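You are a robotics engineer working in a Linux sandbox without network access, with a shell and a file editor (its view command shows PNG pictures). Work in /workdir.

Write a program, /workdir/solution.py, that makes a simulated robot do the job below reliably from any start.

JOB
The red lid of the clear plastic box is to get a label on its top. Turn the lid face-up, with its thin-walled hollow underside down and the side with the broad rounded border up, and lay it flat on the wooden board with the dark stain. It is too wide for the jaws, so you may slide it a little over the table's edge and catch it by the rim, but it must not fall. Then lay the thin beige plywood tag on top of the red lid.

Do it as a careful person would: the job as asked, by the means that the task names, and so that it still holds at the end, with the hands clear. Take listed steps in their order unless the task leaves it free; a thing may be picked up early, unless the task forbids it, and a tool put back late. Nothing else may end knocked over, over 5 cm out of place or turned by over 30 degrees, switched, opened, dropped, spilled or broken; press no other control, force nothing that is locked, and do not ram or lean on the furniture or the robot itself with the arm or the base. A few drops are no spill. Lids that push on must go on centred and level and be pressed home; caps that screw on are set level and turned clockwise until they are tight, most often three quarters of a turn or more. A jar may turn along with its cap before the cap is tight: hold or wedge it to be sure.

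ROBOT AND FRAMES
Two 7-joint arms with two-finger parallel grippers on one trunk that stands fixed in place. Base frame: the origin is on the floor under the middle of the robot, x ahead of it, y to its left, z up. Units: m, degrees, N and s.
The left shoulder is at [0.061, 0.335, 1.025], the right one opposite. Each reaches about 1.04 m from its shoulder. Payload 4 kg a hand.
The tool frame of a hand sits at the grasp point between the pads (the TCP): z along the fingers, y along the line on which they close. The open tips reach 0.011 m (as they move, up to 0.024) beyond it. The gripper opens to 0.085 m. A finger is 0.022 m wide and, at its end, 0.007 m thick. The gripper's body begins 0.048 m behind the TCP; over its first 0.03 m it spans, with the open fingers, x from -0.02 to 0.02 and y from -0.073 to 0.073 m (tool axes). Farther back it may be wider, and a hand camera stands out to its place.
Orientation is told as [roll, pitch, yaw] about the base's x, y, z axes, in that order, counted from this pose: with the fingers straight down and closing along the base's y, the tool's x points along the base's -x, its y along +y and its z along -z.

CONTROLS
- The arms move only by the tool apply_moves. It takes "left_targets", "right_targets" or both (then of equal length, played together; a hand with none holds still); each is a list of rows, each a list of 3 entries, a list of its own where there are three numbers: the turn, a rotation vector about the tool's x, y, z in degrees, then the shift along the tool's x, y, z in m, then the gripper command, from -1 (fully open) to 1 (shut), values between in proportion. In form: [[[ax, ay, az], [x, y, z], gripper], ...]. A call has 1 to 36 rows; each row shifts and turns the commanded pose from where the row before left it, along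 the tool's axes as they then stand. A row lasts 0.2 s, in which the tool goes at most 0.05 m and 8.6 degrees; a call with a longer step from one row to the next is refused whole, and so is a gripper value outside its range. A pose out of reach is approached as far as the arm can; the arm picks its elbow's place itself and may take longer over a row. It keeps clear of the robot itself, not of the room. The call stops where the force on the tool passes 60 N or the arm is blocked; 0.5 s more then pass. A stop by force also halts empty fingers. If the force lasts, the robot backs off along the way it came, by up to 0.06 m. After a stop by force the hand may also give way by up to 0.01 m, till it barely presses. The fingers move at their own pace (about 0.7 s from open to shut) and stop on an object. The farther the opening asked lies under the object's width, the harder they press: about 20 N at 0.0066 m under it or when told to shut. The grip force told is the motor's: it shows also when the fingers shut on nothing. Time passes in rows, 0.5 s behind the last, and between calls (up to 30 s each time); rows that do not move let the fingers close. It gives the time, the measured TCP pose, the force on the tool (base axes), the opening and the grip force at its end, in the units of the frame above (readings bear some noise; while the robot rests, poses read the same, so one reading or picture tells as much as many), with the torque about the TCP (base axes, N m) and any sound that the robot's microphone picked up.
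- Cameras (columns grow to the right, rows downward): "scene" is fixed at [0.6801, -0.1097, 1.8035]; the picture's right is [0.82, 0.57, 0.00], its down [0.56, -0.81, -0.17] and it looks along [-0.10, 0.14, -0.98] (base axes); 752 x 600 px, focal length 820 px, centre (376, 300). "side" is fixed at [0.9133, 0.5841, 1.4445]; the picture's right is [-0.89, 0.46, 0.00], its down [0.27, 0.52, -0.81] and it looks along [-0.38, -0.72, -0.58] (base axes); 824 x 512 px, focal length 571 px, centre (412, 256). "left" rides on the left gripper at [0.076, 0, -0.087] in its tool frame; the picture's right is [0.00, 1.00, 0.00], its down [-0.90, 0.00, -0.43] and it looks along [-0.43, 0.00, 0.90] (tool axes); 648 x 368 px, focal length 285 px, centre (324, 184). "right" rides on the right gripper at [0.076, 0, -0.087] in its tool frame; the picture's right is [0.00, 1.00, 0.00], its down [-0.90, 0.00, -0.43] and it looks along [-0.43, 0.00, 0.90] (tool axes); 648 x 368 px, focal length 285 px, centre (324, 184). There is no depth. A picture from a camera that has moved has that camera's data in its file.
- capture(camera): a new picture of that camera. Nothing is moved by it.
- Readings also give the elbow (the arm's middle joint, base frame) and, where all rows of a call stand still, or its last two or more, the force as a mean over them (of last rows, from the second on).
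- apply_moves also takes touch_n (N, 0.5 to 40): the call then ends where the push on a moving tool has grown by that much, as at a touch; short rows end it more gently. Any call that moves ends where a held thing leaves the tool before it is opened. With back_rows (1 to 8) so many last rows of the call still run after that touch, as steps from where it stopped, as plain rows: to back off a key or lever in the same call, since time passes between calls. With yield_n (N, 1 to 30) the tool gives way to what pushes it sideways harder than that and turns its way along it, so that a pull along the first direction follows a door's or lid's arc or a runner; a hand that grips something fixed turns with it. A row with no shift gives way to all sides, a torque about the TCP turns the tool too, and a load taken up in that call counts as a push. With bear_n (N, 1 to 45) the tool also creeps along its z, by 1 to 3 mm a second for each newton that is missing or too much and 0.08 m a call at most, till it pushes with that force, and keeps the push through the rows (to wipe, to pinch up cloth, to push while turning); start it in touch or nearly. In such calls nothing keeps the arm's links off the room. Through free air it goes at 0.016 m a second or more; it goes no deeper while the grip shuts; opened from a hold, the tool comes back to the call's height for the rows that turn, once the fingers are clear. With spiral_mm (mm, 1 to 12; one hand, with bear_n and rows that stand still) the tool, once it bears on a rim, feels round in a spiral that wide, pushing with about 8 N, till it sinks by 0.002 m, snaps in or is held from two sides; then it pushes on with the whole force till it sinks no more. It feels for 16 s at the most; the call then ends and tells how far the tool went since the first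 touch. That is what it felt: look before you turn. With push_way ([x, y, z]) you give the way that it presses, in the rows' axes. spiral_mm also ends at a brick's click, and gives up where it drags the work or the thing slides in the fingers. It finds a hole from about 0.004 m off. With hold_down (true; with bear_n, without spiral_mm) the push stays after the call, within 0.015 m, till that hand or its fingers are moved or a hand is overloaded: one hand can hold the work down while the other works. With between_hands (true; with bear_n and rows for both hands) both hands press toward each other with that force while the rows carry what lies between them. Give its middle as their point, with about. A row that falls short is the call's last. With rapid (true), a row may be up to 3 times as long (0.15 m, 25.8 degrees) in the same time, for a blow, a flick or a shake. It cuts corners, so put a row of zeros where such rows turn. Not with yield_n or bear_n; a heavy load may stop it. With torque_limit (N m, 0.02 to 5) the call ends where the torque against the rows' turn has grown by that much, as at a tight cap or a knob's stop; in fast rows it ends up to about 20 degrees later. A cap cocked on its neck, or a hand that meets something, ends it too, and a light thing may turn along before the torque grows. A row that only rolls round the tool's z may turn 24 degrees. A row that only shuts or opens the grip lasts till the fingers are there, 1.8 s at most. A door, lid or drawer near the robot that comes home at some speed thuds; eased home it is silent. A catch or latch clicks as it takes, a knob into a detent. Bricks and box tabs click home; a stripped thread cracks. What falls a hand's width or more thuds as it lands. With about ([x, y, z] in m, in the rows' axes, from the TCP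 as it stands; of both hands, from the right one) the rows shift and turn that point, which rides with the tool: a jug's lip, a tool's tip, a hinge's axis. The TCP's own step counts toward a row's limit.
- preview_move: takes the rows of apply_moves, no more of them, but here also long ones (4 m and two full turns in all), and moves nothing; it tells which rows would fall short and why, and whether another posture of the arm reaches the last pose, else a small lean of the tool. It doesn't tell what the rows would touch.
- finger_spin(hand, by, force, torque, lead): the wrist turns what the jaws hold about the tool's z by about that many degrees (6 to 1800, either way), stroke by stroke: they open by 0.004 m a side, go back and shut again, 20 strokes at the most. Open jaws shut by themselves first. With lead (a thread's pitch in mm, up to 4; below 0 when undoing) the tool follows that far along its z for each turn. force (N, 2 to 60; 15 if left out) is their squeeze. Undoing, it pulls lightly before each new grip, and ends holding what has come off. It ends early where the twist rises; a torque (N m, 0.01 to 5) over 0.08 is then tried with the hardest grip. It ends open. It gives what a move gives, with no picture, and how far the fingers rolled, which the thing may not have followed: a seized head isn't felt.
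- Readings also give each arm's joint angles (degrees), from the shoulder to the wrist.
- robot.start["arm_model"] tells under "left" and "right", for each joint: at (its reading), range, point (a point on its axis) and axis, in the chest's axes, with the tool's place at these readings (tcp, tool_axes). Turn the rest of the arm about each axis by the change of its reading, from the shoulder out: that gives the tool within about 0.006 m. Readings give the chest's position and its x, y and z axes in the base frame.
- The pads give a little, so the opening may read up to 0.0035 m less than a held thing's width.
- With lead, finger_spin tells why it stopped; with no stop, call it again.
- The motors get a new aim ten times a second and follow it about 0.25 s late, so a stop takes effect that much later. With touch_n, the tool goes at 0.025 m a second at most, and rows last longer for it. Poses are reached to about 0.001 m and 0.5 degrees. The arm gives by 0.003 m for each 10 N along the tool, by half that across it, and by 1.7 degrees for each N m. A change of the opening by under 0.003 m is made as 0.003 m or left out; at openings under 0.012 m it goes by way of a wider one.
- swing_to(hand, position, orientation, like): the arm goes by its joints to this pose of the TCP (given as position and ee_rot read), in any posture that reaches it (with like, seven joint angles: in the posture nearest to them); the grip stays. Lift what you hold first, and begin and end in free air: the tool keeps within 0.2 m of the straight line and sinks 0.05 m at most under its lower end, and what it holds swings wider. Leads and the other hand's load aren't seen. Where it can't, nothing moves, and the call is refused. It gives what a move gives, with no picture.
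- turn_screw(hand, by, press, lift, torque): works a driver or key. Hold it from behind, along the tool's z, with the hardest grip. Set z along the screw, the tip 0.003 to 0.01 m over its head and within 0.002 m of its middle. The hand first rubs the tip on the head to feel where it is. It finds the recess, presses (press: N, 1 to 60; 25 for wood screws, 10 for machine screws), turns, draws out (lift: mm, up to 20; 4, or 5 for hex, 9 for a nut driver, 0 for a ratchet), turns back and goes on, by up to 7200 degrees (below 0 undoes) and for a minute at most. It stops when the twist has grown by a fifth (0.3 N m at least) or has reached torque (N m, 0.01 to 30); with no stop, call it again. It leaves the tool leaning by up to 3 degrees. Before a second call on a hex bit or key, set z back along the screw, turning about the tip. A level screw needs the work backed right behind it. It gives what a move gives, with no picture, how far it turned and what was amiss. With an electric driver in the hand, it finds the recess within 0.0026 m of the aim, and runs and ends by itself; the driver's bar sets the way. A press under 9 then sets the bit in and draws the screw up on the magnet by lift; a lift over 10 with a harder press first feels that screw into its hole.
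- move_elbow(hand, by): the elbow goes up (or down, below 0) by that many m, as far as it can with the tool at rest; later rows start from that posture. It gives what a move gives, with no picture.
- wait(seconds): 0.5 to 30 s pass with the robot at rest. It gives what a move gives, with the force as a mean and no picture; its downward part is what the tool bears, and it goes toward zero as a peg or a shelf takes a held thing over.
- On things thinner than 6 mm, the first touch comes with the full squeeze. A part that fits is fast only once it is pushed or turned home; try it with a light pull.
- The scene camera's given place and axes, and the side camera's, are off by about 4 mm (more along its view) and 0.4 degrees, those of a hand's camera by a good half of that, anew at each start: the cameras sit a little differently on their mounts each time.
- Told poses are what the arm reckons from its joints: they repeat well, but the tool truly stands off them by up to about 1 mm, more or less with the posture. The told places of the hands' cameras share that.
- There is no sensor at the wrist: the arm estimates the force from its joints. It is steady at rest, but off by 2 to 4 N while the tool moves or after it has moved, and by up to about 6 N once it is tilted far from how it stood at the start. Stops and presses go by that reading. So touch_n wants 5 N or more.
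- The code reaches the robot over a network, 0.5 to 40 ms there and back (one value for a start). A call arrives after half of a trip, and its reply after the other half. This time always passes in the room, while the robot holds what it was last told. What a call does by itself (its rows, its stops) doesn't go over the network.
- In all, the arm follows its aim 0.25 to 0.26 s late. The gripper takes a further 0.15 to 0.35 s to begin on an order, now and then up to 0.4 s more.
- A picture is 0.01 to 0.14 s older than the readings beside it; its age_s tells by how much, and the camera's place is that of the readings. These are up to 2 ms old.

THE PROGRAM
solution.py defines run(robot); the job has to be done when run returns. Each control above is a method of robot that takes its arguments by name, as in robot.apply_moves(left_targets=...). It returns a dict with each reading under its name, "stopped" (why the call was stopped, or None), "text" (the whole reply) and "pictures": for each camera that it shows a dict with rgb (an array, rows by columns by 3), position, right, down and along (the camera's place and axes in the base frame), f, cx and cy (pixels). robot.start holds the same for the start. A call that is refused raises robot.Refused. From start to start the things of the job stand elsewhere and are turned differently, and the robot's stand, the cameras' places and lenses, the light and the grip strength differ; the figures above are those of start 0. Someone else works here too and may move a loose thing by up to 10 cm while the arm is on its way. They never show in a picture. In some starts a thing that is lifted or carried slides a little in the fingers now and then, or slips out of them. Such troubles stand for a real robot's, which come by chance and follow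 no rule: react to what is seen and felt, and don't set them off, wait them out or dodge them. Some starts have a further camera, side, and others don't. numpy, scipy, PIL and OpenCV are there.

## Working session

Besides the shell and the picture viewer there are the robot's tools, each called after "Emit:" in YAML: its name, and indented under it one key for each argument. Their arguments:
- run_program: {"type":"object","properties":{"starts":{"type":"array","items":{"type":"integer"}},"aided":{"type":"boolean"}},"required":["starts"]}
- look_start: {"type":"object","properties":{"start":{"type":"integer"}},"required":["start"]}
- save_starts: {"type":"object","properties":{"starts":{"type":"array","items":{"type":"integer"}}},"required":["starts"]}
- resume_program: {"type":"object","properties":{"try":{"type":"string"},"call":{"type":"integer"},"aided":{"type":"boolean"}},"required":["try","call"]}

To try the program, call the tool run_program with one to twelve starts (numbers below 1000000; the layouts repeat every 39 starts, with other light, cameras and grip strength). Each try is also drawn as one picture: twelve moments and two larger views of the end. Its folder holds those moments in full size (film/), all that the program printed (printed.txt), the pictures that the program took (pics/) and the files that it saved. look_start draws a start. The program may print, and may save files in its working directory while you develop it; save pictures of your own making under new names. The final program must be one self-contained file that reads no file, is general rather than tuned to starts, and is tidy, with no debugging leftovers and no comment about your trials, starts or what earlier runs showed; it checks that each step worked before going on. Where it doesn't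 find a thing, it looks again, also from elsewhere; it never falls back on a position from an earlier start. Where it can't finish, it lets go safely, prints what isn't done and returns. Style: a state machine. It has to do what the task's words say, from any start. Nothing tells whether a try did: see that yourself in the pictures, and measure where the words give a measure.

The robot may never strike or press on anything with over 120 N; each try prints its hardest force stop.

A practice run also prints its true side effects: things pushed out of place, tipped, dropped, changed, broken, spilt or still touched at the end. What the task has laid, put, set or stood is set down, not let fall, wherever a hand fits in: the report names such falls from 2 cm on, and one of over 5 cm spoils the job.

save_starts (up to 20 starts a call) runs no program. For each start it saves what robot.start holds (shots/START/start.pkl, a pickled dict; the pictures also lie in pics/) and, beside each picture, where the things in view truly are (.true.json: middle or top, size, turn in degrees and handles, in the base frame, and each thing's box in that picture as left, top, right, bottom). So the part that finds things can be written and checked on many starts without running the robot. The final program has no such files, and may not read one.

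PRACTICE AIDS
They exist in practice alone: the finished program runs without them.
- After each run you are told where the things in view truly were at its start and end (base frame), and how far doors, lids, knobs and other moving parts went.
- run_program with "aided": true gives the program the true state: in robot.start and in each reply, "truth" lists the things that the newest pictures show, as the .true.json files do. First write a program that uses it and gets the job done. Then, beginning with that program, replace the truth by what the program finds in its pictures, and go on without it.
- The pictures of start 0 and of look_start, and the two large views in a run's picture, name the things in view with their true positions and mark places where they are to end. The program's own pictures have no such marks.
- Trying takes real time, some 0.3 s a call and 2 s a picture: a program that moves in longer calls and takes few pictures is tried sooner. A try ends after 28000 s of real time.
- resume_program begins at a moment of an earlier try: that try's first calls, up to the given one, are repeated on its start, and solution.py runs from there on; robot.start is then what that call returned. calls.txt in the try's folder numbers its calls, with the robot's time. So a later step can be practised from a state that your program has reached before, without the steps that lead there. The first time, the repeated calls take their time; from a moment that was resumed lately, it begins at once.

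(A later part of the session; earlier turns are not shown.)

View /workdir/v/a.jpg

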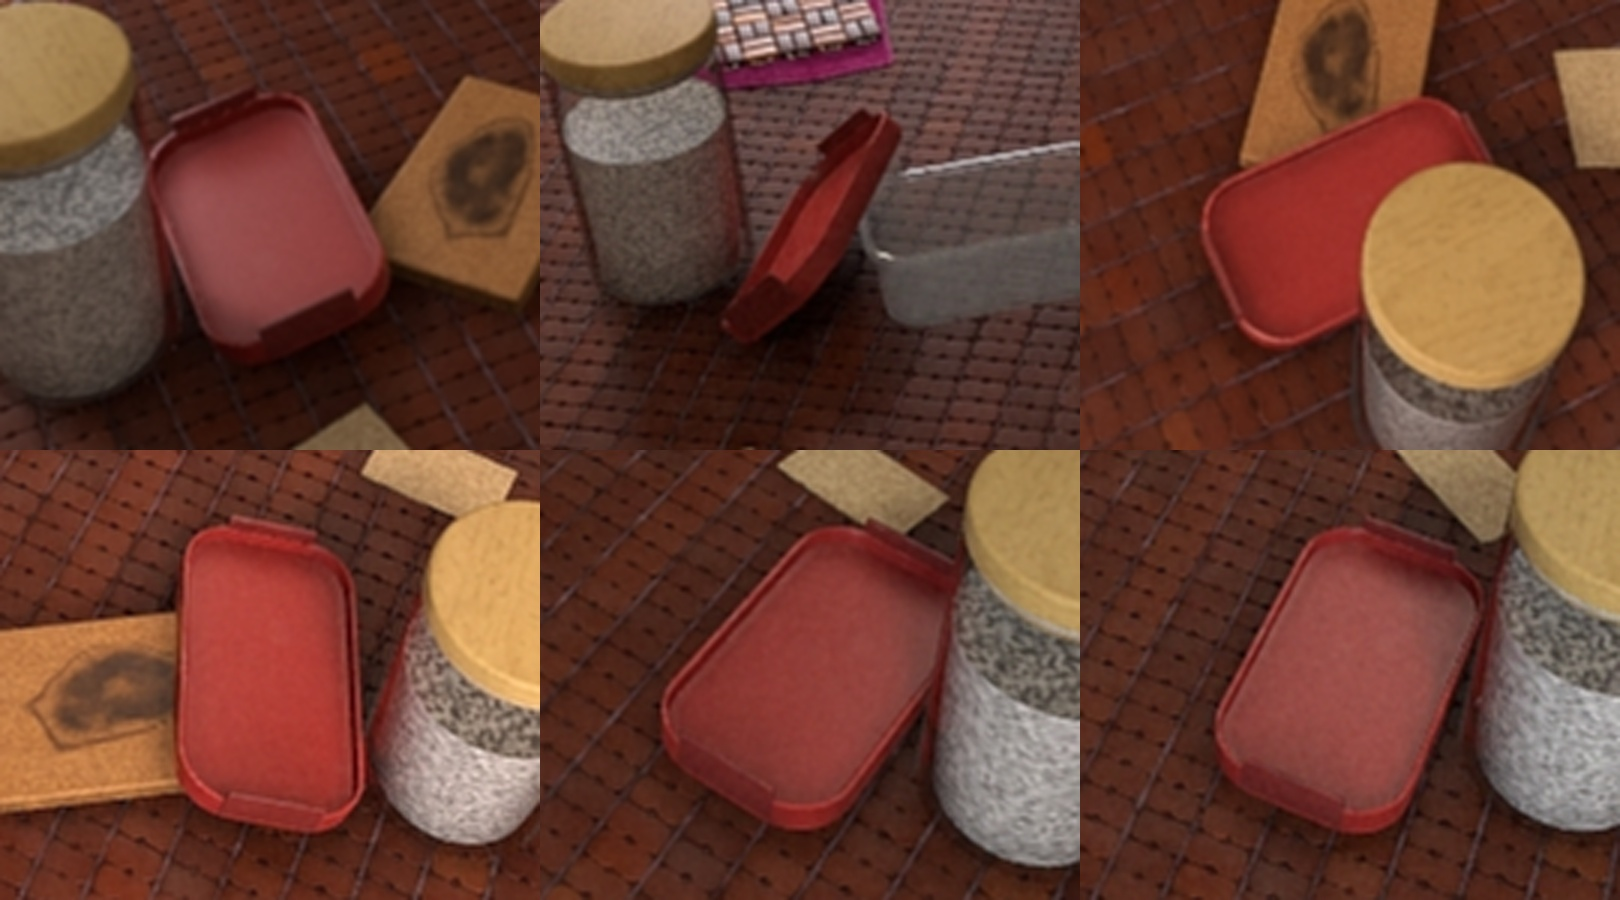

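```bash
mkdir -p /workdir/dev; cd /workdir/dev; cat > lib0.py <<'E'
import numpy as np, cv2, math, pickle
from scipy.spatial.transform import Rotation as Ro
np.set_printoptions(precision=4,suppress=True,linewidth=200)
R0=np.diag([-1.,1,-1])
def unit(v):
    v=np.asarray(v,float); return v/np.linalg.norm(v)
def rot(axis,deg): return Ro.from_rotvec(unit(axis)*np.radians(deg)).as_matrix()
def frame(z,y):
    z=unit(z); y=np.asarray(y,float); y=unit(y-z*(y@z)); return np.column_stack([np.cross(y,z),y,z])
def eul(R): return Ro.from_matrix(R@R0.T).as_euler('xyz',degrees=True)
class Bot:
    def __init__(s,robot):
        s.r=robot; s.last=dict(robot.start); s.g={}
        for h in('left','right'): s.g[h]=s.cmd(s.last[h+'_width']) if s.last[h+'_grasp_force']<2 else 1.0
        s.pics=[]
    def cmd(s,w): return float(np.clip(1-2*w/0.085,-1,1))
    def upd(s,rep,tag=''):
        s.last.update(rep); return rep
    def pose(s,h):
        return np.array(s.last[h+'_position']),Ro.from_euler('xyz',s.last[h+'_ee_rot'],degrees=True).as_matrix()@R0
    def show(s,h,tag=''):
        l=s.last
        print(tag,h,'t',l['t'],'p',l[h+'_position'],'r',l[h+'_ee_rot'],'F',l[h+'_contact_force'],'T',l[h+'_ft_torque'],'w',l[h+'_width'],'gf',l[h+'_grasp_force'],'q',l[h+'_joint angles'],l.get('stopped'))
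    def rows(s,h,ways,step=0.04,ang=7.5):
        p,R=s.pose(h); out=[]
        for (p1,R1) in ways:
            p1=np.asarray(p1,float)
            rv=Ro.from_matrix(R.T@R1).as_rotvec()
            n=max(1,math.ceil(max(np.linalg.norm(p1-p)/step,np.degrees(np.linalg.norm(rv))/ang)))
            d=(p1-p)/n
            for i in range(n):
                Ri=R@Ro.from_rotvec(rv*i/n).as_matrix()
                out.append([np.degrees(rv/n).tolist(),(Ri.T@d).tolist(),s.g[h]])
            p,R=p1,R1
        return out
    def go(s,h,p,R=None,w=None,step=0.04,ang=7.5,tag='',**kw):
        if R is None: R=s.pose(h)[1]
        if w is not None: s.g[h]=s.cmd(w)
        rows=s.rows(h,[(p,R)],step,ang)
        for i in range(0,len(rows),36):
            rep=s.upd(s.r.apply_moves(**{h+'_targets':rows[i:i+36]},**kw))
            if rep['stopped']: break
        s.show(h,tag); return rep
    def grip(s,h,w,tag='grip',n=1):
        s.g[h]=s.cmd(w)
        rep=s.upd(s.r.apply_moves(**{h+'_targets':[[[0,0,0],[0,0,0],s.g[h]]]*n})); s.show(h,tag); return rep
    def swing(s,h,p,R,like=None,tag='swing'):
        kw={} if like is None else {'like':[float(a) for a in like]}
        rep=s.upd(s.r.swing_to(hand=h,position=[float(a) for a in p],orientation=eul(R).tolist(),**kw)); s.show(h,tag); return rep
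    def cap(s,c,name=None):
        rep=s.r.capture(camera=c); pic=rep['pictures'][c]; s.last.update({k:v for k,v in rep.items()})
        if 'truth' in rep: print('  truth',c,[(t['name'],t['centre'],t['yaw'],t['tilt'],t['foot_top_z']) for t in things(rep)])
        return pic
def things(rep):
    t=rep['truth']
    return t['things'] if isinstance(t,dict) else t
E
cat > e1.py <<'E'
def run(robot):
    b=Bot(robot)
    print(robot.start['truth'])
    lid=[t for t in things(robot.start) if t['name']=='lid'][0]
    c=np.array(lid['centre'])
    h='right'
    # camera looks
    R=rot([0,1,0],-15)@R0
    rep=b.go(h,c+[-0.07,0,0.12],R,tag='look')
    print(rep.keys(), list(rep['pictures']), rep['text'])
    b.cap(h)
    b.go(h,c+[-0.05,0,0.05],R,w=0.03,tag='look2')
    b.cap(h)
    yaw=lid['yaw']+90
    R=rot([0,0,1],yaw+90)@R0
    u=rot([0,0,1],yaw)@np.array([1.,0,0])
    p=c-u*0.047
    b.go(h,p+[0,0,0.06],R,tag='above')
    b.cap(h)
    b.go(h,p+[0,0,0.025],R,tag='above')
    b.cap('side')
    rep=b.go(h,p+[0,0,0.0],R,tag='touch',touch_n=6,step=0.004)
    print(rep['text'])
    b.cap(h)
    p1=b.pose(h)[0]
    b.go(h,p1+[0,0,0.003],R,tag='up')
    b.grip(h,0)
    b.cap(h); b.cap('side')
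    b.go(h,p1+[-0.03,0,0.08],R,tag='lift')
    b.cap(h); b.cap('side')
E
cat lib0.py e1.py > ../solution.py
```

```text
(no output)
```

Emit:
run_program:
  starts: [2]
  aided: true

```text
start 2: the program crashed; ended at 3 s after 2 calls; force stops 0; side effects: none; picture: runs/003_start2/film.png
truly, at the start (base frame, m): lid middle [0.753, -0.1, 0.768], turned -92.0 degrees; brown wooden board middle [0.508, 0.165, 0.767], turned -45.0 degrees; plywood tag middle [0.77, 0.093, 0.761], turned 139.0 degrees
truly, at the end (base frame, m): lid middle [0.753, -0.1, 0.768], turned -92.0 degrees; brown wooden board middle [0.508, 0.165, 0.767], turned -45.0 degrees; plywood tag middle [0.77, 0.093, 0.761], turned 139.0 degrees; lidded box middle [0.584, -0.168, 0.79], turned 127.0 degrees; lid middle [0.86, -0.1, 0.927], turned -90.0 degrees; glass storage jar middle [0.86, -0.1, 0.842], turned -90.0 degrees; right table drawer middle [0.634, -0.3, 0.649], slid to 0.0 (shut 0.0, open 0.3); pale wooden block middle [0.908, 0.1, 0.764], turned 3.0 degrees; block pair middle [0.818, -0.372, 0.767], turned to 0.1 degrees (shut 0.0, open 16.0); block pair middle [0.841, -0.36, 0.766], turned to 0.1 degrees (shut 0.0, open 16.0); block pair middle [0.863, -0.348, 0.766], turned to 0.1 degrees (shut 0.0, open 16.0); block pair middle [0.886, -0.336, 0.766], turned to 0.1 degrees (shut 0.0, open 16.0); block pair middle [0.909, -0.324, 0.767], turned to 0.1 degrees (shut 0.0, open 16.0); pale wooden block middle [0.934, 0.104, 0.764], turned -63.0 degrees; cut length of line middle [0.763, 0.213, 0.76]; block pair middle [0.83, -0.395, 0.767], turned to 0.0 degrees (shut 0.0, open 16.0)
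truly, parts that move: right table drawer slides from 0 (shut) to 300 (open) mm: 0 at the start, 0 to 0 on the way, 0 at the end; block pair turns from 0 (shut) to 16 (open) degrees: 0.1 at the start, 0.1 to 0.1 on the way, 0.1 at the end; block pair turns from 0 (shut) to 16 (open) degrees: 0.1 at the start, 0.1 to 0.1 on the way, 0.1 at the end; block pair turns from 0 (shut) to 16 (open) degrees: 0.1 at the start, 0.1 to 0.1 on the way, 0.1 at the end; block pair turns from 0 (shut) to 16 (open) degrees: 0.1 at the start, 0.1 to 0.1 on the way, 0.1 at the end; block pair turns from 0 (shut) to 16 (open) degrees: 0.1 at the start, 0.1 to 0.1 on the way, 0.1 at the end; block pair turns from 0 (shut) to 16 (open) degrees: 0 at the start, 0 to 0 on the way, 0 at the end
[{'name': 'lid', 'centre': [0.753, -0.1, 0.768], 'size': [0.17, 0.098, 0.017], 'yaw': -92.0, 'tilt': 180, 'foot_top_z': [0.76, 0.777]}, {'name': 'brown wooden board', 'centre': [0.508, 0.165, 0.767], 'size': [0.15, 0.1, 0.014], 'yaw': -45.0, 'tilt': 0, 'foot_top_z': [0.76, 0.774]}, {'name': 'plywood tag', 'centre': [0.77, 0.093, 0.761], 'size': [0.08, 0.05, 0.003], 'yaw': 139.0, 'tilt': 0, 'foot_top_z': [0.76, 0.763]}]
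look right t 3.1 p [0.683, -0.1, 0.8873] r [0.1, -14.7, -0.1] F [0.6, 0.0, -0.6] T [0.06, 0.02, 0.08] w 0.0852 gf 0.1 q [24.1, 46.2, 2.7, 68.0, 4.5, 52.2, 155.2] None
dict_keys(['stopped', 'text', 't', 'left_position', 'left_ee_rot', 'left_contact_force', 'left_ft_torque', 'left_width', 'left_grasp_force', 'left_joint angles', 'left_elbow', 'right_position', 'right_ee_rot', 'right_contact_force', 'right_ft_torque', 'right_width', 'right_grasp_force', 'right_joint angles', 'right_elbow', "right joints allow a turn about the tool's z of", 'chest position', 'chest axes', 'truth', 'pictures']) [] t: 3.1
left_position: [0.3553, 0.1236, 1.2077]
left_ee_rot: [0.1, -0.1, -0.1]
left_contact_force: [0.7, 0.5, 0.4]
left_ft_torque: [-0.13, 0.11, 0.1]
left_width: 0.0852
left_grasp_force: 0.1
left_joint angles: [34.9, 7.5, 0.1, 68.6, 0.1, 103.9, 145.3]
left_elbow: [0.1079, 0.3029, 1.4422]
right_position: [0.683, -0.1, 0.8873]
right_ee_rot: [0.1, -14.7, -0.1]
right_contact_force: [0.6, 0.0, -0.6]
right_ft_torque: [0.06, 0.02, 0.08]
right_width: 0.0852
right_grasp_force: 0.1
right_joint angles: [24.1, 46.2, 2.7, 68.0, 4.5, 52.2, 155.2]
right_elbow: [0.34, -0.2111, 1.3161]
right joints allow a turn about the tool's z of: [360.0, -40.0]
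chest position: [-0.0, 0.0, 1.0249]
chest axes: [[1.0, 0.0, 0.0], [0.0, 1.0, 0.0], [0.0, 0.0, 1.0]]
Traceback (most recent call last):
  File "solution.py", line 67, in run
    b.cap(h)
    ~~~~~^^^
  File "solution.py", line 52, in cap
    if 'truth' in rep: print('  truth',c,[(t['name'],t['centre'],t['yaw'],t['tilt'],t['foot_top_z']) for t in things(rep)])
                                                                 ~^^^^^^^
KeyError: 'yaw'
```

```bash
cd /workdir/dev; python3 - <<'E'
s=open('lib0.py').read()
s=s.replace("for t in things(rep)])","for t in things(rep) if (t['name']=='lid' and t['size'][0]>0.15) or t['name'] in('plywood tag','brown wooden board')])")
open('lib0.py','w').write(s)
s=open('e1.py').read()
s=s.replace("    print(rep.keys(), list(rep['pictures']), rep['text'])\n","").replace("    print(robot.start['truth'])\n","").replace("print(rep['text'])","print(rep['text'][:200])")
open('e1.py','w').write(s)
E
cat lib0.py e1.py > ../solution.py
```

```text
(no output)
```

Emit:
run_program:
  starts: [2]
  aided: true

```text
start 2: the program ran to its end; ended at 13 s after 17 calls; force stops 0; side effects: none; picture: runs/004_start2/film.png
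truly, at the start (base frame, m): lid middle [0.753, -0.1, 0.768], turned -92.0 degrees; brown wooden board middle [0.508, 0.165, 0.767], turned -45.0 degrees; plywood tag middle [0.77, 0.093, 0.761], turned 139.0 degrees
truly, at the end (base frame, m): lid middle [0.753, -0.1, 0.768], turned -92.0 degrees; brown wooden board middle [0.508, 0.165, 0.767], turned -45.0 degrees; plywood tag middle [0.77, 0.093, 0.761], turned 139.0 degrees; lidded box middle [0.584, -0.168, 0.79], turned 127.0 degrees; glass storage jar middle [0.86, -0.1, 0.842], turned -90.0 degrees; lid middle [0.86, -0.1, 0.927], turned -90.0 degrees; right table drawer middle [0.634, -0.3, 0.649], slid to 0.0 (shut 0.0, open 0.3); pale wooden block middle [0.908, 0.1, 0.764], turned 3.0 degrees; block pair middle [0.841, -0.36, 0.766], turned to 0.1 degrees (shut 0.0, open 16.0); block pair middle [0.863, -0.348, 0.766], turned to 0.1 degrees (shut 0.0, open 16.0); block pair middle [0.818, -0.372, 0.767], turned to 0.1 degrees (shut 0.0, open 16.0); block pair middle [0.886, -0.336, 0.766], turned to 0.1 degrees (shut 0.0, open 16.0); block pair middle [0.909, -0.324, 0.767], turned to 0.1 degrees (shut 0.0, open 16.0); pale wooden block middle [0.934, 0.104, 0.764], turned -63.0 degrees; pale wooden block middle [0.912, 0.136, 0.764], turned -73.0 degrees; block pair middle [0.853, -0.383, 0.766], turned to 0.0 degrees (shut 0.0, open 16.0)
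truly, parts that move: right table drawer slides from 0 (shut) to 300 (open) mm: 0 at the start, 0 to 0 on the way, 0 at the end; block pair turns from 0 (shut) to 16 (open) degrees: 0.1 at the start, 0.1 to 0.1 on the way, 0.1 at the end; block pair turns from 0 (shut) to 16 (open) degrees: 0.1 at the start, 0.1 to 0.1 on the way, 0.1 at the end; block pair turns from 0 (shut) to 16 (open) degrees: 0.1 at the start, 0.1 to 0.1 on the way, 0.1 at the end; block pair turns from 0 (shut) to 16 (open) degrees: 0.1 at the start, 0.1 to 0.1 on the way, 0.1 at the end; block pair turns from 0 (shut) to 16 (open) degrees: 0.1 at the start, 0.1 to 0.1 on the way, 0.1 at the end; block pair turns from 0 (shut) to 16 (open) degrees: 0 at the start, 0 to 0 on the way, 0 at the end; block pair turns from 0 (shut) to 16 (open) degrees: 0 at the start, 0 to 0 on the way, 0 at the end
-92.0, 180, [0.76, 0.777]), ('brown wooden board', [0.508, 0.165, 0.767], -45.0, 0, [0.76, 0.774]), ('plywood tag', [0.77, 0.093, 0.761], 139.0, 0, [0.76, 0.763])]
above right t 9.8 p [0.705, -0.1004, 0.8225] r [-3.1, -7.2, 47.3] F [-0.4, 0.3, -0.4] T [0.02, -0.06, -0.01] w 0.0303 gf 0.0 q [-2.5, 85.2, -99.3, 54.5, 95.2, 93.5, 175.3] None
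  truth side [('lid', [0.753, -0.1, 0.768], -92.0, 180, [0.76, 0.777]), ('brown wooden board', [0.508, 0.165, 0.767], -45.0, 0, [0.76, 0.774]), ('plywood tag', [0.77, 0.093, 0.761], 139.0, 0, [0.76, 0.763])]
touch right t 10.5 p [0.7051, -0.1005, 0.8226] r [-3.1, -7.2, 47.3] F [-0.3, 0.3, -0.4] T [0.03, -0.06, -0.01] w 0.0303 gf 0.1 q [-2.5, 85.2, -99.3, 54.5, 95.2, 93.4, 175.3] None
t: 10.5
left_position: [0.3552, 0.1236, 1.2077]
left_ee_rot: [0.1, -0.1, -0.1]
left_contact_force: [3.0, -0.1, -1.4]
left_ft_torque: [0.02, 0.43, 0.11]
left_width: 0.0852
left_grasp_force: 0.0
left_jo
  truth right [('lid', [0.753, -0.1, 0.768], -92.0, 180, [0.76, 0.777]), ('brown wooden board', [0.508, 0.165, 0.767], -45.0, 0, [0.76, 0.774]), ('plywood tag', [0.77, 0.093, 0.761], 139.0, 0, [0.76, 0.763])]
up right t 11.3 p [0.7051, -0.1005, 0.8227] r [-3.1, -7.2, 47.3] F [-0.4, 0.3, -0.4] T [0.02, -0.07, -0.01] w 0.0303 gf 0.1 q [-2.5, 85.2, -99.3, 54.5, 95.2, 93.4, 175.3] None
grip right t 12.6 p [0.7051, -0.1005, 0.8227] r [-3.1, -7.2, 47.3] F [-0.3, 0.4, -0.4] T [0.01, -0.06, -0.01] w 0.0 gf 28.9 q [-2.5, 85.2, -99.3, 54.5, 95.2, 93.4, 175.3] None
  truth right [('lid', [0.753, -0.1, 0.768], -92.0, 180, [0.76, 0.777]), ('brown wooden board', [0.508, 0.165, 0.767], -45.0, 0, [0.76, 0.774]), ('plywood tag', [0.77, 0.093, 0.761], 139.0, 0, [0.76, 0.763])]
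  truth side [('lid', [0.753, -0.1, 0.768], -92.0, 180, [0.76, 0.777]), ('brown wooden board', [0.508, 0.165, 0.767], -45.0, 0, [0.76, 0.774]), ('plywood tag', [0.77, 0.093, 0.761], 139.0, 0, [0.76, 0.763])]
lift right t 13.4 p [0.7051, -0.1005, 0.8227] r [-3.1, -7.2, 47.3] F [-0.4, 0.3, -0.3] T [0.02, -0.07, -0.01] w 0.0 gf 28.3 q [-2.5, 85.2, -99.3, 54.5, 95.2, 93.4, 175.3] None
  truth right [('lid', [0.753, -0.1, 0.768], -92.0, 180, [0.76, 0.777]), ('brown wooden board', [0.508, 0.165, 0.767], -45.0, 0, [0.76, 0.774]), ('plywood tag', [0.77, 0.093, 0.761], 139.0, 0, [0.76, 0.763])]
  truth side [('lid', [0.753, -0.1, 0.768], -92.0, 180, [0.76, 0.777]), ('brown wooden board', [0.508, 0.165, 0.767], -45.0, 0, [0.76, 0.774]), ('plywood tag', [0.77, 0.093, 0.761], 139.0, 0, [0.76, 0.763])]
```

```bash
cd /workdir/runs/004_start2; grep -v truth printed.txt | cut -c1-220; cat calls.txt | cut -c1-250; ls pics film
```

```text
look right t 3.7 p [0.6829, -0.1002, 0.889] r [-0.1, -14.7, 0.0] F [0.6, -0.4, 0.1] T [0.06, -0.04, 0.18] w 0.0852 gf 0.1 q [24.2, 46.1, 2.8, 67.8, 4.6, 52.6, 155.1] None
look2 right t 5.9 p [0.7032, -0.0998, 0.8171] r [0.1, -15.1, -0.2] F [-1.6, 1.0, -0.8] T [-0.2, -0.44, 0.0] w 0.0303 gf 0.2 q [23.8, 53.2, 3.6, 67.5, 3.8, 45.4, 155.5] None
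above right t 8.7 p [0.7052, -0.1004, 0.8227] r [-3.1, -7.3, 46.7] F [-1.1, 0.8, -0.1] T [0.07, -0.24, -0.12] w 0.0303 gf 0.1 q [-3.0, 78.5, -83.6, 54.5, 80.6, 84.5, 175.4] None
above right t 9.8 p [0.705, -0.1004, 0.8225] r [-3.1, -7.2, 47.3] F [-0.4, 0.3, -0.4] T [0.02, -0.06, -0.01] w 0.0303 gf 0.0 q [-2.5, 85.2, -99.3, 54.5, 95.2, 93.5, 175.3] None
touch right t 10.5 p [0.7051, -0.1005, 0.8226] r [-3.1, -7.2, 47.3] F [-0.3, 0.3, -0.4] T [0.03, -0.06, -0.01] w 0.0303 gf 0.1 q [-2.5, 85.2, -99.3, 54.5, 95.2, 93.4, 175.3] None
t: 10.5
left_position: [0.3552, 0.1236, 1.2077]
left_ee_rot: [0.1, -0.1, -0.1]
left_contact_force: [3.0, -0.1, -1.4]
left_ft_torque: [0.02, 0.43, 0.11]
left_width: 0.0852
left_grasp_force: 0.0
left_jo
up right t 11.3 p [0.7051, -0.1005, 0.8227] r [-3.1, -7.2, 47.3] F [-0.4, 0.3, -0.4] T [0.02, -0.07, -0.01] w 0.0303 gf 0.1 q [-2.5, 85.2, -99.3, 54.5, 95.2, 93.4, 175.3] None
grip right t 12.6 p [0.7051, -0.1005, 0.8227] r [-3.1, -7.2, 47.3] F [-0.3, 0.4, -0.4] T [0.01, -0.06, -0.01] w 0.0 gf 28.9 q [-2.5, 85.2, -99.3, 54.5, 95.2, 93.4, 175.3] None
lift right t 13.4 p [0.7051, -0.1005, 0.8227] r [-3.1, -7.2, 47.3] F [-0.4, 0.3, -0.3] T [0.02, -0.07, -0.01] w 0.0 gf 28.3 q [-2.5, 85.2, -99.3, 54.5, 95.2, 93.4, 175.3] None
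1 3.7 s apply_moves
2 3.7 s capture
3 5.9 s apply_moves
4 5.9 s capture
5 8.7 s apply_moves
6 8.7 s capture
7 9.8 s apply_moves
8 9.8 s capture
9 10.5 s apply_moves
10 10.6 s capture
11 11.3 s apply_moves
12 12.6 s apply_moves
13 12.6 s capture
14 12.7 s capture
15 13.4 s apply_moves
16 13.4 s capture
17 13.5 s capture
film:
00_0s.png
01_0s.png
02_6s.png
03_6s.png
04_6s.png
05_6s.png
06_11s.png
07_11s.png
08_11s.png
09_11s.png
10_13s.png
11_13s.png

pics:
000_left.json
000_left.png
000_right.json
000_right.png
000_scene.json
000_scene.png
000_side.json
000_side.png
002_right.json
002_right.png
005_right.json
005_right.png
007_right.json
007_right.png
009_side.json
009_side.png
011_right.json
011_right.png
015_right.json
015_right.png
016_side.json
016_side.png
018_right.json
018_right.png
019_side.json
019_side.png
```

View /workdir/runs/004_start2/film.png

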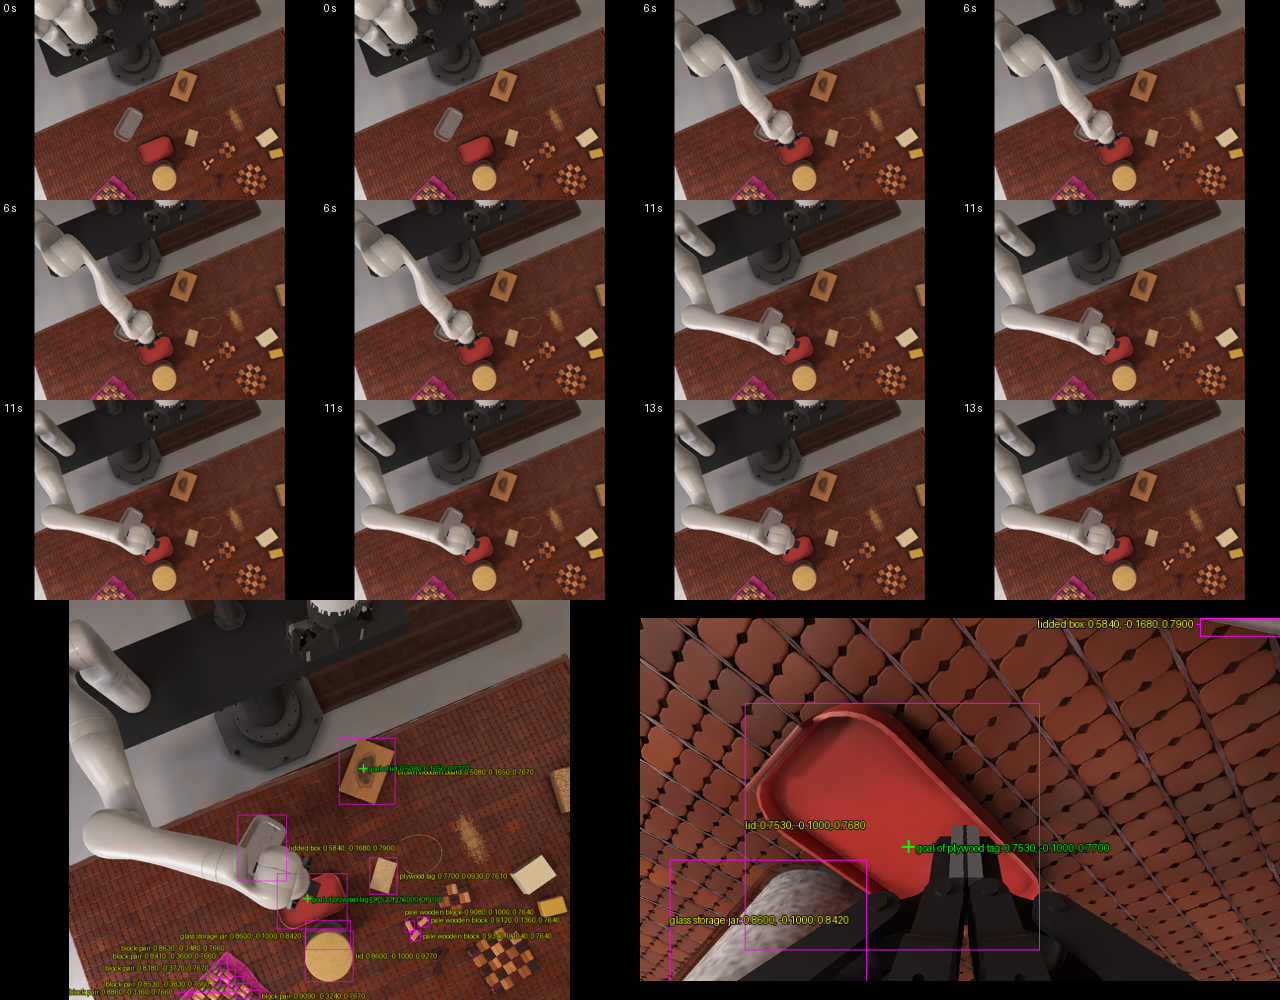

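```bash
cd /workdir; cat > dev/hand.py <<'E'
import pickle,numpy as np,cv2,json
from scipy.spatial.transform import Rotation as Ro
R0=np.diag([-1.,1,-1])
def proj(c,P):
    d=np.atleast_2d(P)-c['position']; z=d@c['along']
    return np.stack([c['cx']+c['f']*(d@c['right'])/z,c['cy']+c['f']*(d@c['down'])/z],1)
cands=[]
for s in range(39):
    d=pickle.load(open(f'shots/{s}/start.pkl','rb'))
    c=d['pictures']['side']
    for h in('left','right'):
        p=np.array(d[h+'_position']); v=c['position']-p-[0,0,.1]; dist=np.linalg.norm(v); v/=dist
        uv=proj(c,[p,p+[0,0,.2]])
        if (uv>30).all() and (uv[:,0]<790).all(): cands.append((s,h,v.round(2),round(c['f']/dist)))
for c in cands: print(c)
E
python3 dev/hand.py
```

```text
(1, 'right', array([ 0.65, -0.16,  0.74]), 668)
(6, 'left', array([-0.32,  0.7 ,  0.63]), 830)
(6, 'right', array([-0.2 ,  0.87,  0.46]), 651)
(10, 'right', array([ 0.45, -0.62,  0.65]), 1185)
(11, 'left', array([0.45, 0.66, 0.6 ]), 680)
(13, 'left', array([0.42, 0.83, 0.36]), 798)
(14, 'left', array([0.09, 0.91, 0.42]), 1045)
(15, 'right', array([ 0.67, -0.33,  0.66]), 688)
(16, 'left', array([0.35, 0.59, 0.73]), 652)
(20, 'left', array([-0.19,  0.73,  0.65]), 1306)
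(21, 'right', array([ 0.34, -0.88,  0.34]), 749)
(26, 'left', array([0.42, 0.66, 0.62]), 712)
(27, 'left', array([0.65, 0.49, 0.59]), 825)
(28, 'right', array([ 0.73, -0.18,  0.65]), 644)
(29, 'left', array([-0.17, -0.78,  0.6 ]), 949)
(29, 'right', array([-0.11, -0.57,  0.81]), 1378)
(30, 'right', array([ 0.5 , -0.54,  0.67]), 730)
(34, 'left', array([0.53, 0.71, 0.46]), 776)
(36, 'left', array([0.54, 0.61, 0.57]), 685)
(37, 'left', array([0.35, 0.87, 0.35]), 683)
(38, 'left', array([0.37, 0.83, 0.41]), 677)
```

```bash
cd /workdir; python3 - <<'E'
import pickle,numpy as np
from scipy.spatial.transform import Rotation as Ro
np.set_printoptions(precision=3,suppress=True,linewidth=200)
for s in (0,16):
  d=pickle.load(open(f'shots/{s}/start.pkl','rb'))
  for h in('left','right'):
    m=d['arm_model'][h]
    P=np.array(m['point']);A=np.array(m['axis']);tcp=np.array(m['tcp']);T=np.array(m['tool_axes']).T
    R=np.eye(3);t=np.zeros(3);P0=[];A0=[]
    for i in range(7):
        P0.append(R@P[i]+t);A0.append(R@A[i])
        Ri=Ro.from_rotvec(A[i]/np.linalg.norm(A[i])*np.radians(-m['at'][i])).as_matrix()
        t=R@(P[i]-Ri@P[i])+t;R=R@Ri
    print(s,h);print(np.hstack([P0,A0]));print(R@tcp+t, (R@T).T.ravel())
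E
```

```text
0 left
[[ 0.06   0.33  -0.128  0.     0.    -1.   ]
 [ 0.06   0.335  0.    -0.     1.     0.   ]
 [ 0.06   0.342  0.21   0.     0.     1.   ]
 [ 0.06   0.335  0.421 -0.     1.     0.   ]
 [ 0.06   0.329  0.629  0.    -0.     1.   ]
 [ 0.06   0.329  0.735 -0.     1.     0.   ]
 [ 0.06   0.329  0.903 -0.     0.     1.   ]]
[0.06  0.329 1.045] [-1. -0. -0.  0. -1.  0. -0.  0.  1.]
0 right
[[ 0.06  -0.33  -0.128  0.     0.     1.   ]
 [ 0.06  -0.335  0.    -0.     1.     0.   ]
 [ 0.06  -0.342  0.21  -0.    -0.    -1.   ]
 [ 0.06  -0.335  0.421 -0.     1.    -0.   ]
 [ 0.06  -0.329  0.629 -0.    -0.    -1.   ]
 [ 0.06  -0.329  0.735 -0.     1.    -0.   ]
 [ 0.06  -0.329  0.903 -0.    -0.    -1.   ]]
[ 0.06  -0.329  1.045] [-1. -0.  0.  0. -1.  0.  0.  0.  1.]
16 left
[[ 0.06   0.33  -0.128  0.     0.    -1.   ]
 [ 0.06   0.335 -0.    -0.     1.     0.   ]
 [ 0.06   0.342  0.21   0.     0.     1.   ]
 [ 0.06   0.335  0.421 -0.     1.    -0.   ]
 [ 0.06   0.329  0.629  0.     0.     1.   ]
 [ 0.06   0.329  0.735 -0.     1.    -0.   ]
 [ 0.06   0.329  0.903  0.     0.     1.   ]]
[0.06  0.329 1.045] [-1. -0.  0.  0. -1.  0.  0.  0.  1.]
16 right
[[ 0.06  -0.33  -0.128  0.     0.     1.   ]
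 [ 0.06  -0.335  0.    -0.     1.     0.   ]
 [ 0.06  -0.342  0.21   0.     0.    -1.   ]
 [ 0.06  -0.335  0.421 -0.     1.    -0.   ]
 [ 0.06  -0.329  0.629  0.     0.    -1.   ]
 [ 0.06  -0.329  0.735 -0.     1.    -0.   ]
 [ 0.06  -0.329  0.903 -0.     0.    -1.   ]]
[ 0.06  -0.329  1.045] [-1. -0.  0.  0. -1. -0.  0. -0.  1.]
```

```bash
cd /workdir/dev; cat > e2.py <<'E'
def run(robot):
    b=Bot(robot)
    out={}
    # right hand pointing down, left camera looks at it from the side
    b.go('right',[0.50,-0.15,0.98],R0,tag='R')
    # left: camera axis along -y
    z=rot([1,0,0],25.5)@np.array([0,-1.,0])
    RL=frame(z,[-1,0,0])
    print(RL@np.array([-0.43,0,0.9]),RL[:,0])
    b.go('left',[0.50,0.2,1.1],R0,tag='L')
    b.swing('left',[0.50,0.06,1.0],RL)
    k=0
    for w,yaw in((0.085,0),(0.085,-90),(0.045,-90),(0.02,-90),(0.0,-90),(0.0,-180)):
        b.go('right',[0.50,-0.15,0.98],rot([0,0,1],yaw)@R0,w=w)
        b.grip('right',w)
        out[k]=(b.cap('left'),b.pose('right'),w);k+=1
    # tab pinch
    lid=[t for t in things(robot.start) if t['name']=='lid'][0]
    c=np.array(lid['centre']);h='right'
    Z=rot([0,0,1],lid['yaw']+90)
    R=Z@rot([0,1,0],-12)@R0
    p=c+Z@np.array([0,-0.083,0])
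    b.go(h,[0.55,-0.2,1.0],rot([0,0,1],-90)@R0,w=0.025)
    b.go(h,[0.6,-0.2,1.0],R0)
    b.go(h,p+[-0.02,0.06,0.06],R,tag='above')
    out['a']=b.cap(h)
    b.go(h,p+[0,0,0.04],R,tag='above')
    out['b']=b.cap(h)
    rep=b.go(h,p+[0,0,0.0],R,tag='touch',touch_n=6,step=0.004)
    out['c']=b.cap(h)
    p1=b.pose(h)[0]
    b.go(h,p1+[0,0,0.003],R,tag='up')
    b.grip(h,0)
    out['d']=b.cap(h)
    b.go(h,p1+[-0.01,0,0.1],R,tag='lift')
    out['e']=b.cap(h)
    b.go(h,[0.5,-0.25,1.15],R0,tag='show')
    out['f']=b.cap('left')
    b.go(h,[0.5-0.083,-0.12,1.1],rot([0,0,1],-90)@R0,tag='show')
    out['g']=b.cap('left')
    b.go(h,[0.5-0.083,-0.12,1.17],rot([0,0,1],-90)@R0,tag='show')
    out['h']=b.cap('left')
    pickle.dump(out,open('out.pkl','wb'))
E
cat lib0.py e2.py > ../solution.py
```

```text
(no output)
```

Emit:
run_program:
  starts: [2]
  aided: true

```text
start 2: the program ran to its end; ended at 42 s after 40 calls; force stops 0; side effects: lidded box/cap is still touched; lidded box/cap doesn't lie flat; picture: runs/005_start2/film.png
truly, at the start (base frame, m): lid middle [0.753, -0.1, 0.768], turned -92.0 degrees; brown wooden board middle [0.508, 0.165, 0.767], turned -45.0 degrees; plywood tag middle [0.77, 0.093, 0.761], turned 139.0 degrees
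truly, at the end (base frame, m): lid middle [0.5, -0.117, 1.142], turned 180.0 degrees; brown wooden board middle [0.508, 0.165, 0.767], turned -45.0 degrees; plywood tag middle [0.77, 0.093, 0.761], turned 139.0 degrees; lidded box middle [0.584, -0.168, 0.79], turned 127.0 degrees; cut length of line middle [0.763, 0.213, 0.76]; lid middle [0.86, -0.1, 0.927], turned -90.0 degrees; glass storage jar middle [0.86, -0.1, 0.842], turned -90.0 degrees
truly, parts that move: right table drawer slides from 0 (shut) to 300 (open) mm: 0 at the start, 0 to 0 on the way, 0 at the end; block pair turns from 0 (shut) to 16 (open) degrees: 0.1 at the start, 0.1 to 0.1 on the way, 0.1 at the end; block pair turns from 0 (shut) to 16 (open) degrees: 0.1 at the start, 0.1 to 0.1 on the way, 0.1 at the end; block pair turns from 0 (shut) to 16 (open) degrees: 0.1 at the start, 0.1 to 0.1 on the way, 0.1 at the end; block pair turns from 0 (shut) to 16 (open) degrees: 0 at the start, 0 to 0 on the way, 0 at the end; block pair turns from 0 (shut) to 16 (open) degrees: 0.1 at the start, 0.1 to 0.1 on the way, 0.1 at the end; block pair turns from 0 (shut) to 16 (open) degrees: 0 at the start, 0 to 0 on the way, 0 at the end; block pair turns from 0 (shut) to 16 (open) degrees: 0.1 at the start, 0.1 to 0.1 on the way, 0.1 at the end
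7, 57.3, -0.9, 51.6, 165.0] stopped in row 6 (right hand): the force on the tool changed by as much as was asked; the commanded pose now lies on the row's line, as far along as the tool got
  truth right [('lid', [0.754, -0.099, 0.768], -92.0, 180, [0.76, 0.777]), ('brown wooden board', [0.508, 0.165, 0.767], -45.0, 0, [0.76, 0.774]), ('plywood tag', [0.77, 0.093, 0.761], 139.0, 0, [0.76, 0.763])]
up right t 33.4 p [0.7496, -0.1828, 0.7954] r [0.3, -12.2, -2.2] F [-2.4, -1.0, -1.0] T [0.23, -0.43, 0.08] w 0.0249 gf 0.2 q [15.1, 59.2, 4.4, 57.8, -1.1, 51.3, 165.2] None
grip right t 34.8 p [0.7496, -0.1827, 0.7954] r [0.3, -12.2, -2.2] F [-2.4, -1.0, -0.9] T [0.23, -0.44, 0.07] w 0.0027 gf 32.8 q [15.1, 59.2, 4.4, 57.8, -1.1, 51.3, 165.2] None
  truth right [('lid', [0.754, -0.1, 0.768], -92.0, 180, [0.76, 0.777]), ('brown wooden board', [0.508, 0.165, 0.767], -45.0, 0, [0.76, 0.774]), ('plywood tag', [0.77, 0.093, 0.761], 139.0, 0, [0.76, 0.763])]
lift right t 35.9 p [0.7407, -0.1837, 0.8928] r [-0.1, -11.6, -2.1] F [-0.7, -0.3, -2.4] T [0.2, -0.28, 0.0] w 0.0027 gf 32.8 q [14.8, 52.3, 3.4, 53.4, 0.4, 63.0, 164.8] None
  truth right [('lid', [0.745, -0.101, 0.866], -92.0, 179, [0.856, 0.875]), ('brown wooden board', [0.508, 0.165, 0.767], -45.0, 0, [0.76, 0.774]), ('plywood tag', [0.77, 0.093, 0.761], 139.0, 0, [0.76, 0.763])]
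show right t 38.3 p [0.4997, -0.2507, 1.1498] r [-0.1, 0.0, 0.2] F [-1.5, 0.1, -1.1] T [0.16, -0.24, 0.07] w 0.0027 gf 33.0 q [10.8, 18.6, 1.0, 64.8, -0.2, 96.6, 170.3] None
  truth left [('lid', [0.495, -0.168, 1.123], -90.0, 168, [1.103, 1.142]), ('brown wooden board', [0.508, 0.165, 0.767], -45.0, 0, [0.76, 0.774]), ('plywood tag', [0.77, 0.093, 0.761], 139.0, 0, [0.76, 0.763])]
show right t 41.5 p [0.4167, -0.1203, 1.1003] r [0.2, 0.0, -89.7] F [-1.2, -1.0, -1.4] T [0.2, -0.33, 0.0] w 0.0027 gf 33.0 q [37.1, 13.6, 9.1, 80.9, -2.1, 85.6, 62.1] None
  truth left [('lid', [0.5, -0.116, 1.074], -180.0, 168, [1.054, 1.093]), ('brown wooden board', [0.508, 0.165, 0.767], -45.0, 0, [0.76, 0.774]), ('plywood tag', [0.77, 0.093, 0.761], 139.0, 0, [0.76, 0.763])]
show right t 42.4 p [0.4168, -0.1201, 1.1689] r [0.1, 0.0, -90.1] F [-0.6, 0.4, -1.1] T [-0.03, -0.2, -0.12] w 0.0027 gf 33.0 q [36.5, 14.0, 8.9, 67.8, -2.1, 98.3, 61.7] None
  truth left [('lid', [0.5, -0.117, 1.142], 180.0, 168, [1.122, 1.161]), ('brown wooden board', [0.508, 0.165, 0.767], -45.0, 0, [0.76, 0.774]), ('plywood tag', [0.77, 0.093, 0.761], 139.0, 0, [0.76, 0.763])]
```

```bash
cd /workdir/runs/005_start2; ls; grep -v truth printed.txt | cut -c1-200 | sed -n '3,5p;17,24p'; cat > /workdir/dev/vw.py <<'E'
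import pickle,numpy as np,cv2
def proj(c,P):
    d=np.atleast_2d(P)-c['position']; z=d@c['along']
    return np.stack([c['cx']+c['f']*(d@c['right'])/z,c['cy']+c['f']*(d@c['down'])/z],1)
def rectify(c,o,ex,ey,w,h,res):
    u,v=np.meshgrid(np.arange(w),np.arange(h))
    P=o+(u.reshape(-1,1)-w/2)*res*np.array(ex)+(v.reshape(-1,1)-h/2)*res*np.array(ey)
    uv=proj(c,P).reshape(h,w,2).astype(np.float32)-0.5
    return cv2.remap(np.ascontiguousarray(c['rgb'][:,:,::-1]),uv[...,0],uv[...,1],cv2.INTER_CUBIC)
def gam(im,g=0.6): return (255*(im/255.)**g).astype(np.uint8)
E
python3 - <<'E'
import sys;sys.path.insert(0,'/workdir/dev')
from vw import *
o=pickle.load(open('out.pkl','rb'))
ims=[]
for k in (0,1,2,4):
    c,(p,R),w=o[k]
    im=gam(rectify(c,p+[0,0,0.1],[1,0,0],[0,0,-1],520,600,0.0005))
    for i in range(-6,7):
        x=int(260+i*40);cv2.line(im,(x,0),(x,600),(0,255,0) if i else (0,0,255),1)
    for i in range(-2,13):
        y=int(500-i*40);cv2.line(im,(0,y),(520,y),(0,255,0) if i else (0,0,255),1)
    im=cv2.addWeighted(im,.3,gam(rectify(c,p+[0,0,0.1],[1,0,0],[0,0,-1],520,600,0.0005)),.7,0)
    ims.append(im)
cv2.imwrite('/workdir/v/a.jpg',np.hstack(ims))
ims=[gam(o[k]['rgb'][:,:,::-1],.8) for k in 'abcdfg']
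cv2.imwrite('/workdir/v/b.jpg',cv2.resize(np.vstack([np.hstack(ims[i:i+2]) for i in (0,2,4)]),None,fx=1.4,fy=1.4,interpolation=cv2.INTER_CUBIC))
E
```

```text
calls.txt
film
film.png
out.pkl
pics
printed.txt
solution.py
L left t 3.5 p [0.5006, 0.2003, 1.0998] r [0.0, 0.1, -0.1] F [2.5, 3.0, -0.9] T [-0.43, 0.45, 0.07] w 0.0852 gf 0.0 q [19.4, 20.2, 4.9, 71.7, -1.7, 88.3, 165.4] None
swing left t 6.7 p [0.4997, 0.0598, 0.9999] r [0.0, 64.5, 90.0] F [-0.2, -2.4, -0.9] T [-0.05, -0.2, 0.25] w 0.0852 gf 0.1 q [-28.5, 42.1, -42.0, 104.4, -52.8, 50.0, 124.3] None
 right t 7.5 p [0.4997, -0.1503, 0.9799] r [0.1, 0.0, -0.1] F [-0.9, -0.7, -0.3] T [0.07, -0.25, 0.04] w 0.0852 gf 0.0 q [24.2, 25.6, 3.4, 85.8, -1.7, 68.6, 159.3] None
 right t 24.6 p [0.5505, -0.2006, 0.999] r [0.0, 0.1, -90.1] F [-0.7, 0.3, -1.7] T [0.0, -0.13, -0.11] w 0.0249 gf 0.2 q [28.9, 29.9, 24.0, 77.1, -12.2, 75.6, 85.3] None
 right t 27.7 p [0.6003, -0.1994, 1.0011] r [0.1, 0.0, -0.1] F [-1.0, -1.0, -1.5] T [0.1, -0.28, -0.07] w 0.0249 gf 0.2 q [14.5, 35.8, 2.1, 64.4, -1.3, 79.8, 167.3] None
above right t 29.6 p [0.7303, -0.1227, 0.828] r [-0.2, -12.0, -1.7] F [-0.5, 0.7, -1.4] T [-0.11, -0.22, -0.09] w 0.0249 gf 0.0 q [20.9, 56.8, 4.7, 56.4, 0.5, 55.6, 159.3] None
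above right t 30.7 p [0.7495, -0.1838, 0.8076] r [0.3, -12.3, -2.2] F [-0.9, -1.1, -1.8] T [0.13, -0.29, 0.04] w 0.0249 gf 0.1 q [15.2, 58.1, 4.8, 57.7, -1.4, 52.3, 165.6] None
touch right t 32.5 p [0.7502, -0.1833, 0.7927] r [-0.2, -12.0, -2.1] F [-1.5, -0.4, 1.2] T [0.06, -0.31, -0.02] w 0.0249 gf 0.0 q [15.3, 59.6, 4.7, 57.3, -0.9, 51.6, 165.0] stopped in row 6 (right han
up right t 33.4 p [0.7496, -0.1828, 0.7954] r [0.3, -12.2, -2.2] F [-2.4, -1.0, -1.0] T [0.23, -0.43, 0.08] w 0.0249 gf 0.2 q [15.1, 59.2, 4.4, 57.8, -1.1, 51.3, 165.2] None
grip right t 34.8 p [0.7496, -0.1827, 0.7954] r [0.3, -12.2, -2.2] F [-2.4, -1.0, -0.9] T [0.23, -0.44, 0.07] w 0.0027 gf 32.8 q [15.1, 59.2, 4.4, 57.8, -1.1, 51.3, 165.2] None
lift right t 35.9 p [0.7407, -0.1837, 0.8928] r [-0.1, -11.6, -2.1] F [-0.7, -0.3, -2.4] T [0.2, -0.28, 0.0] w 0.0027 gf 32.8 q [14.8, 52.3, 3.4, 53.4, 0.4, 63.0, 164.8] None
```

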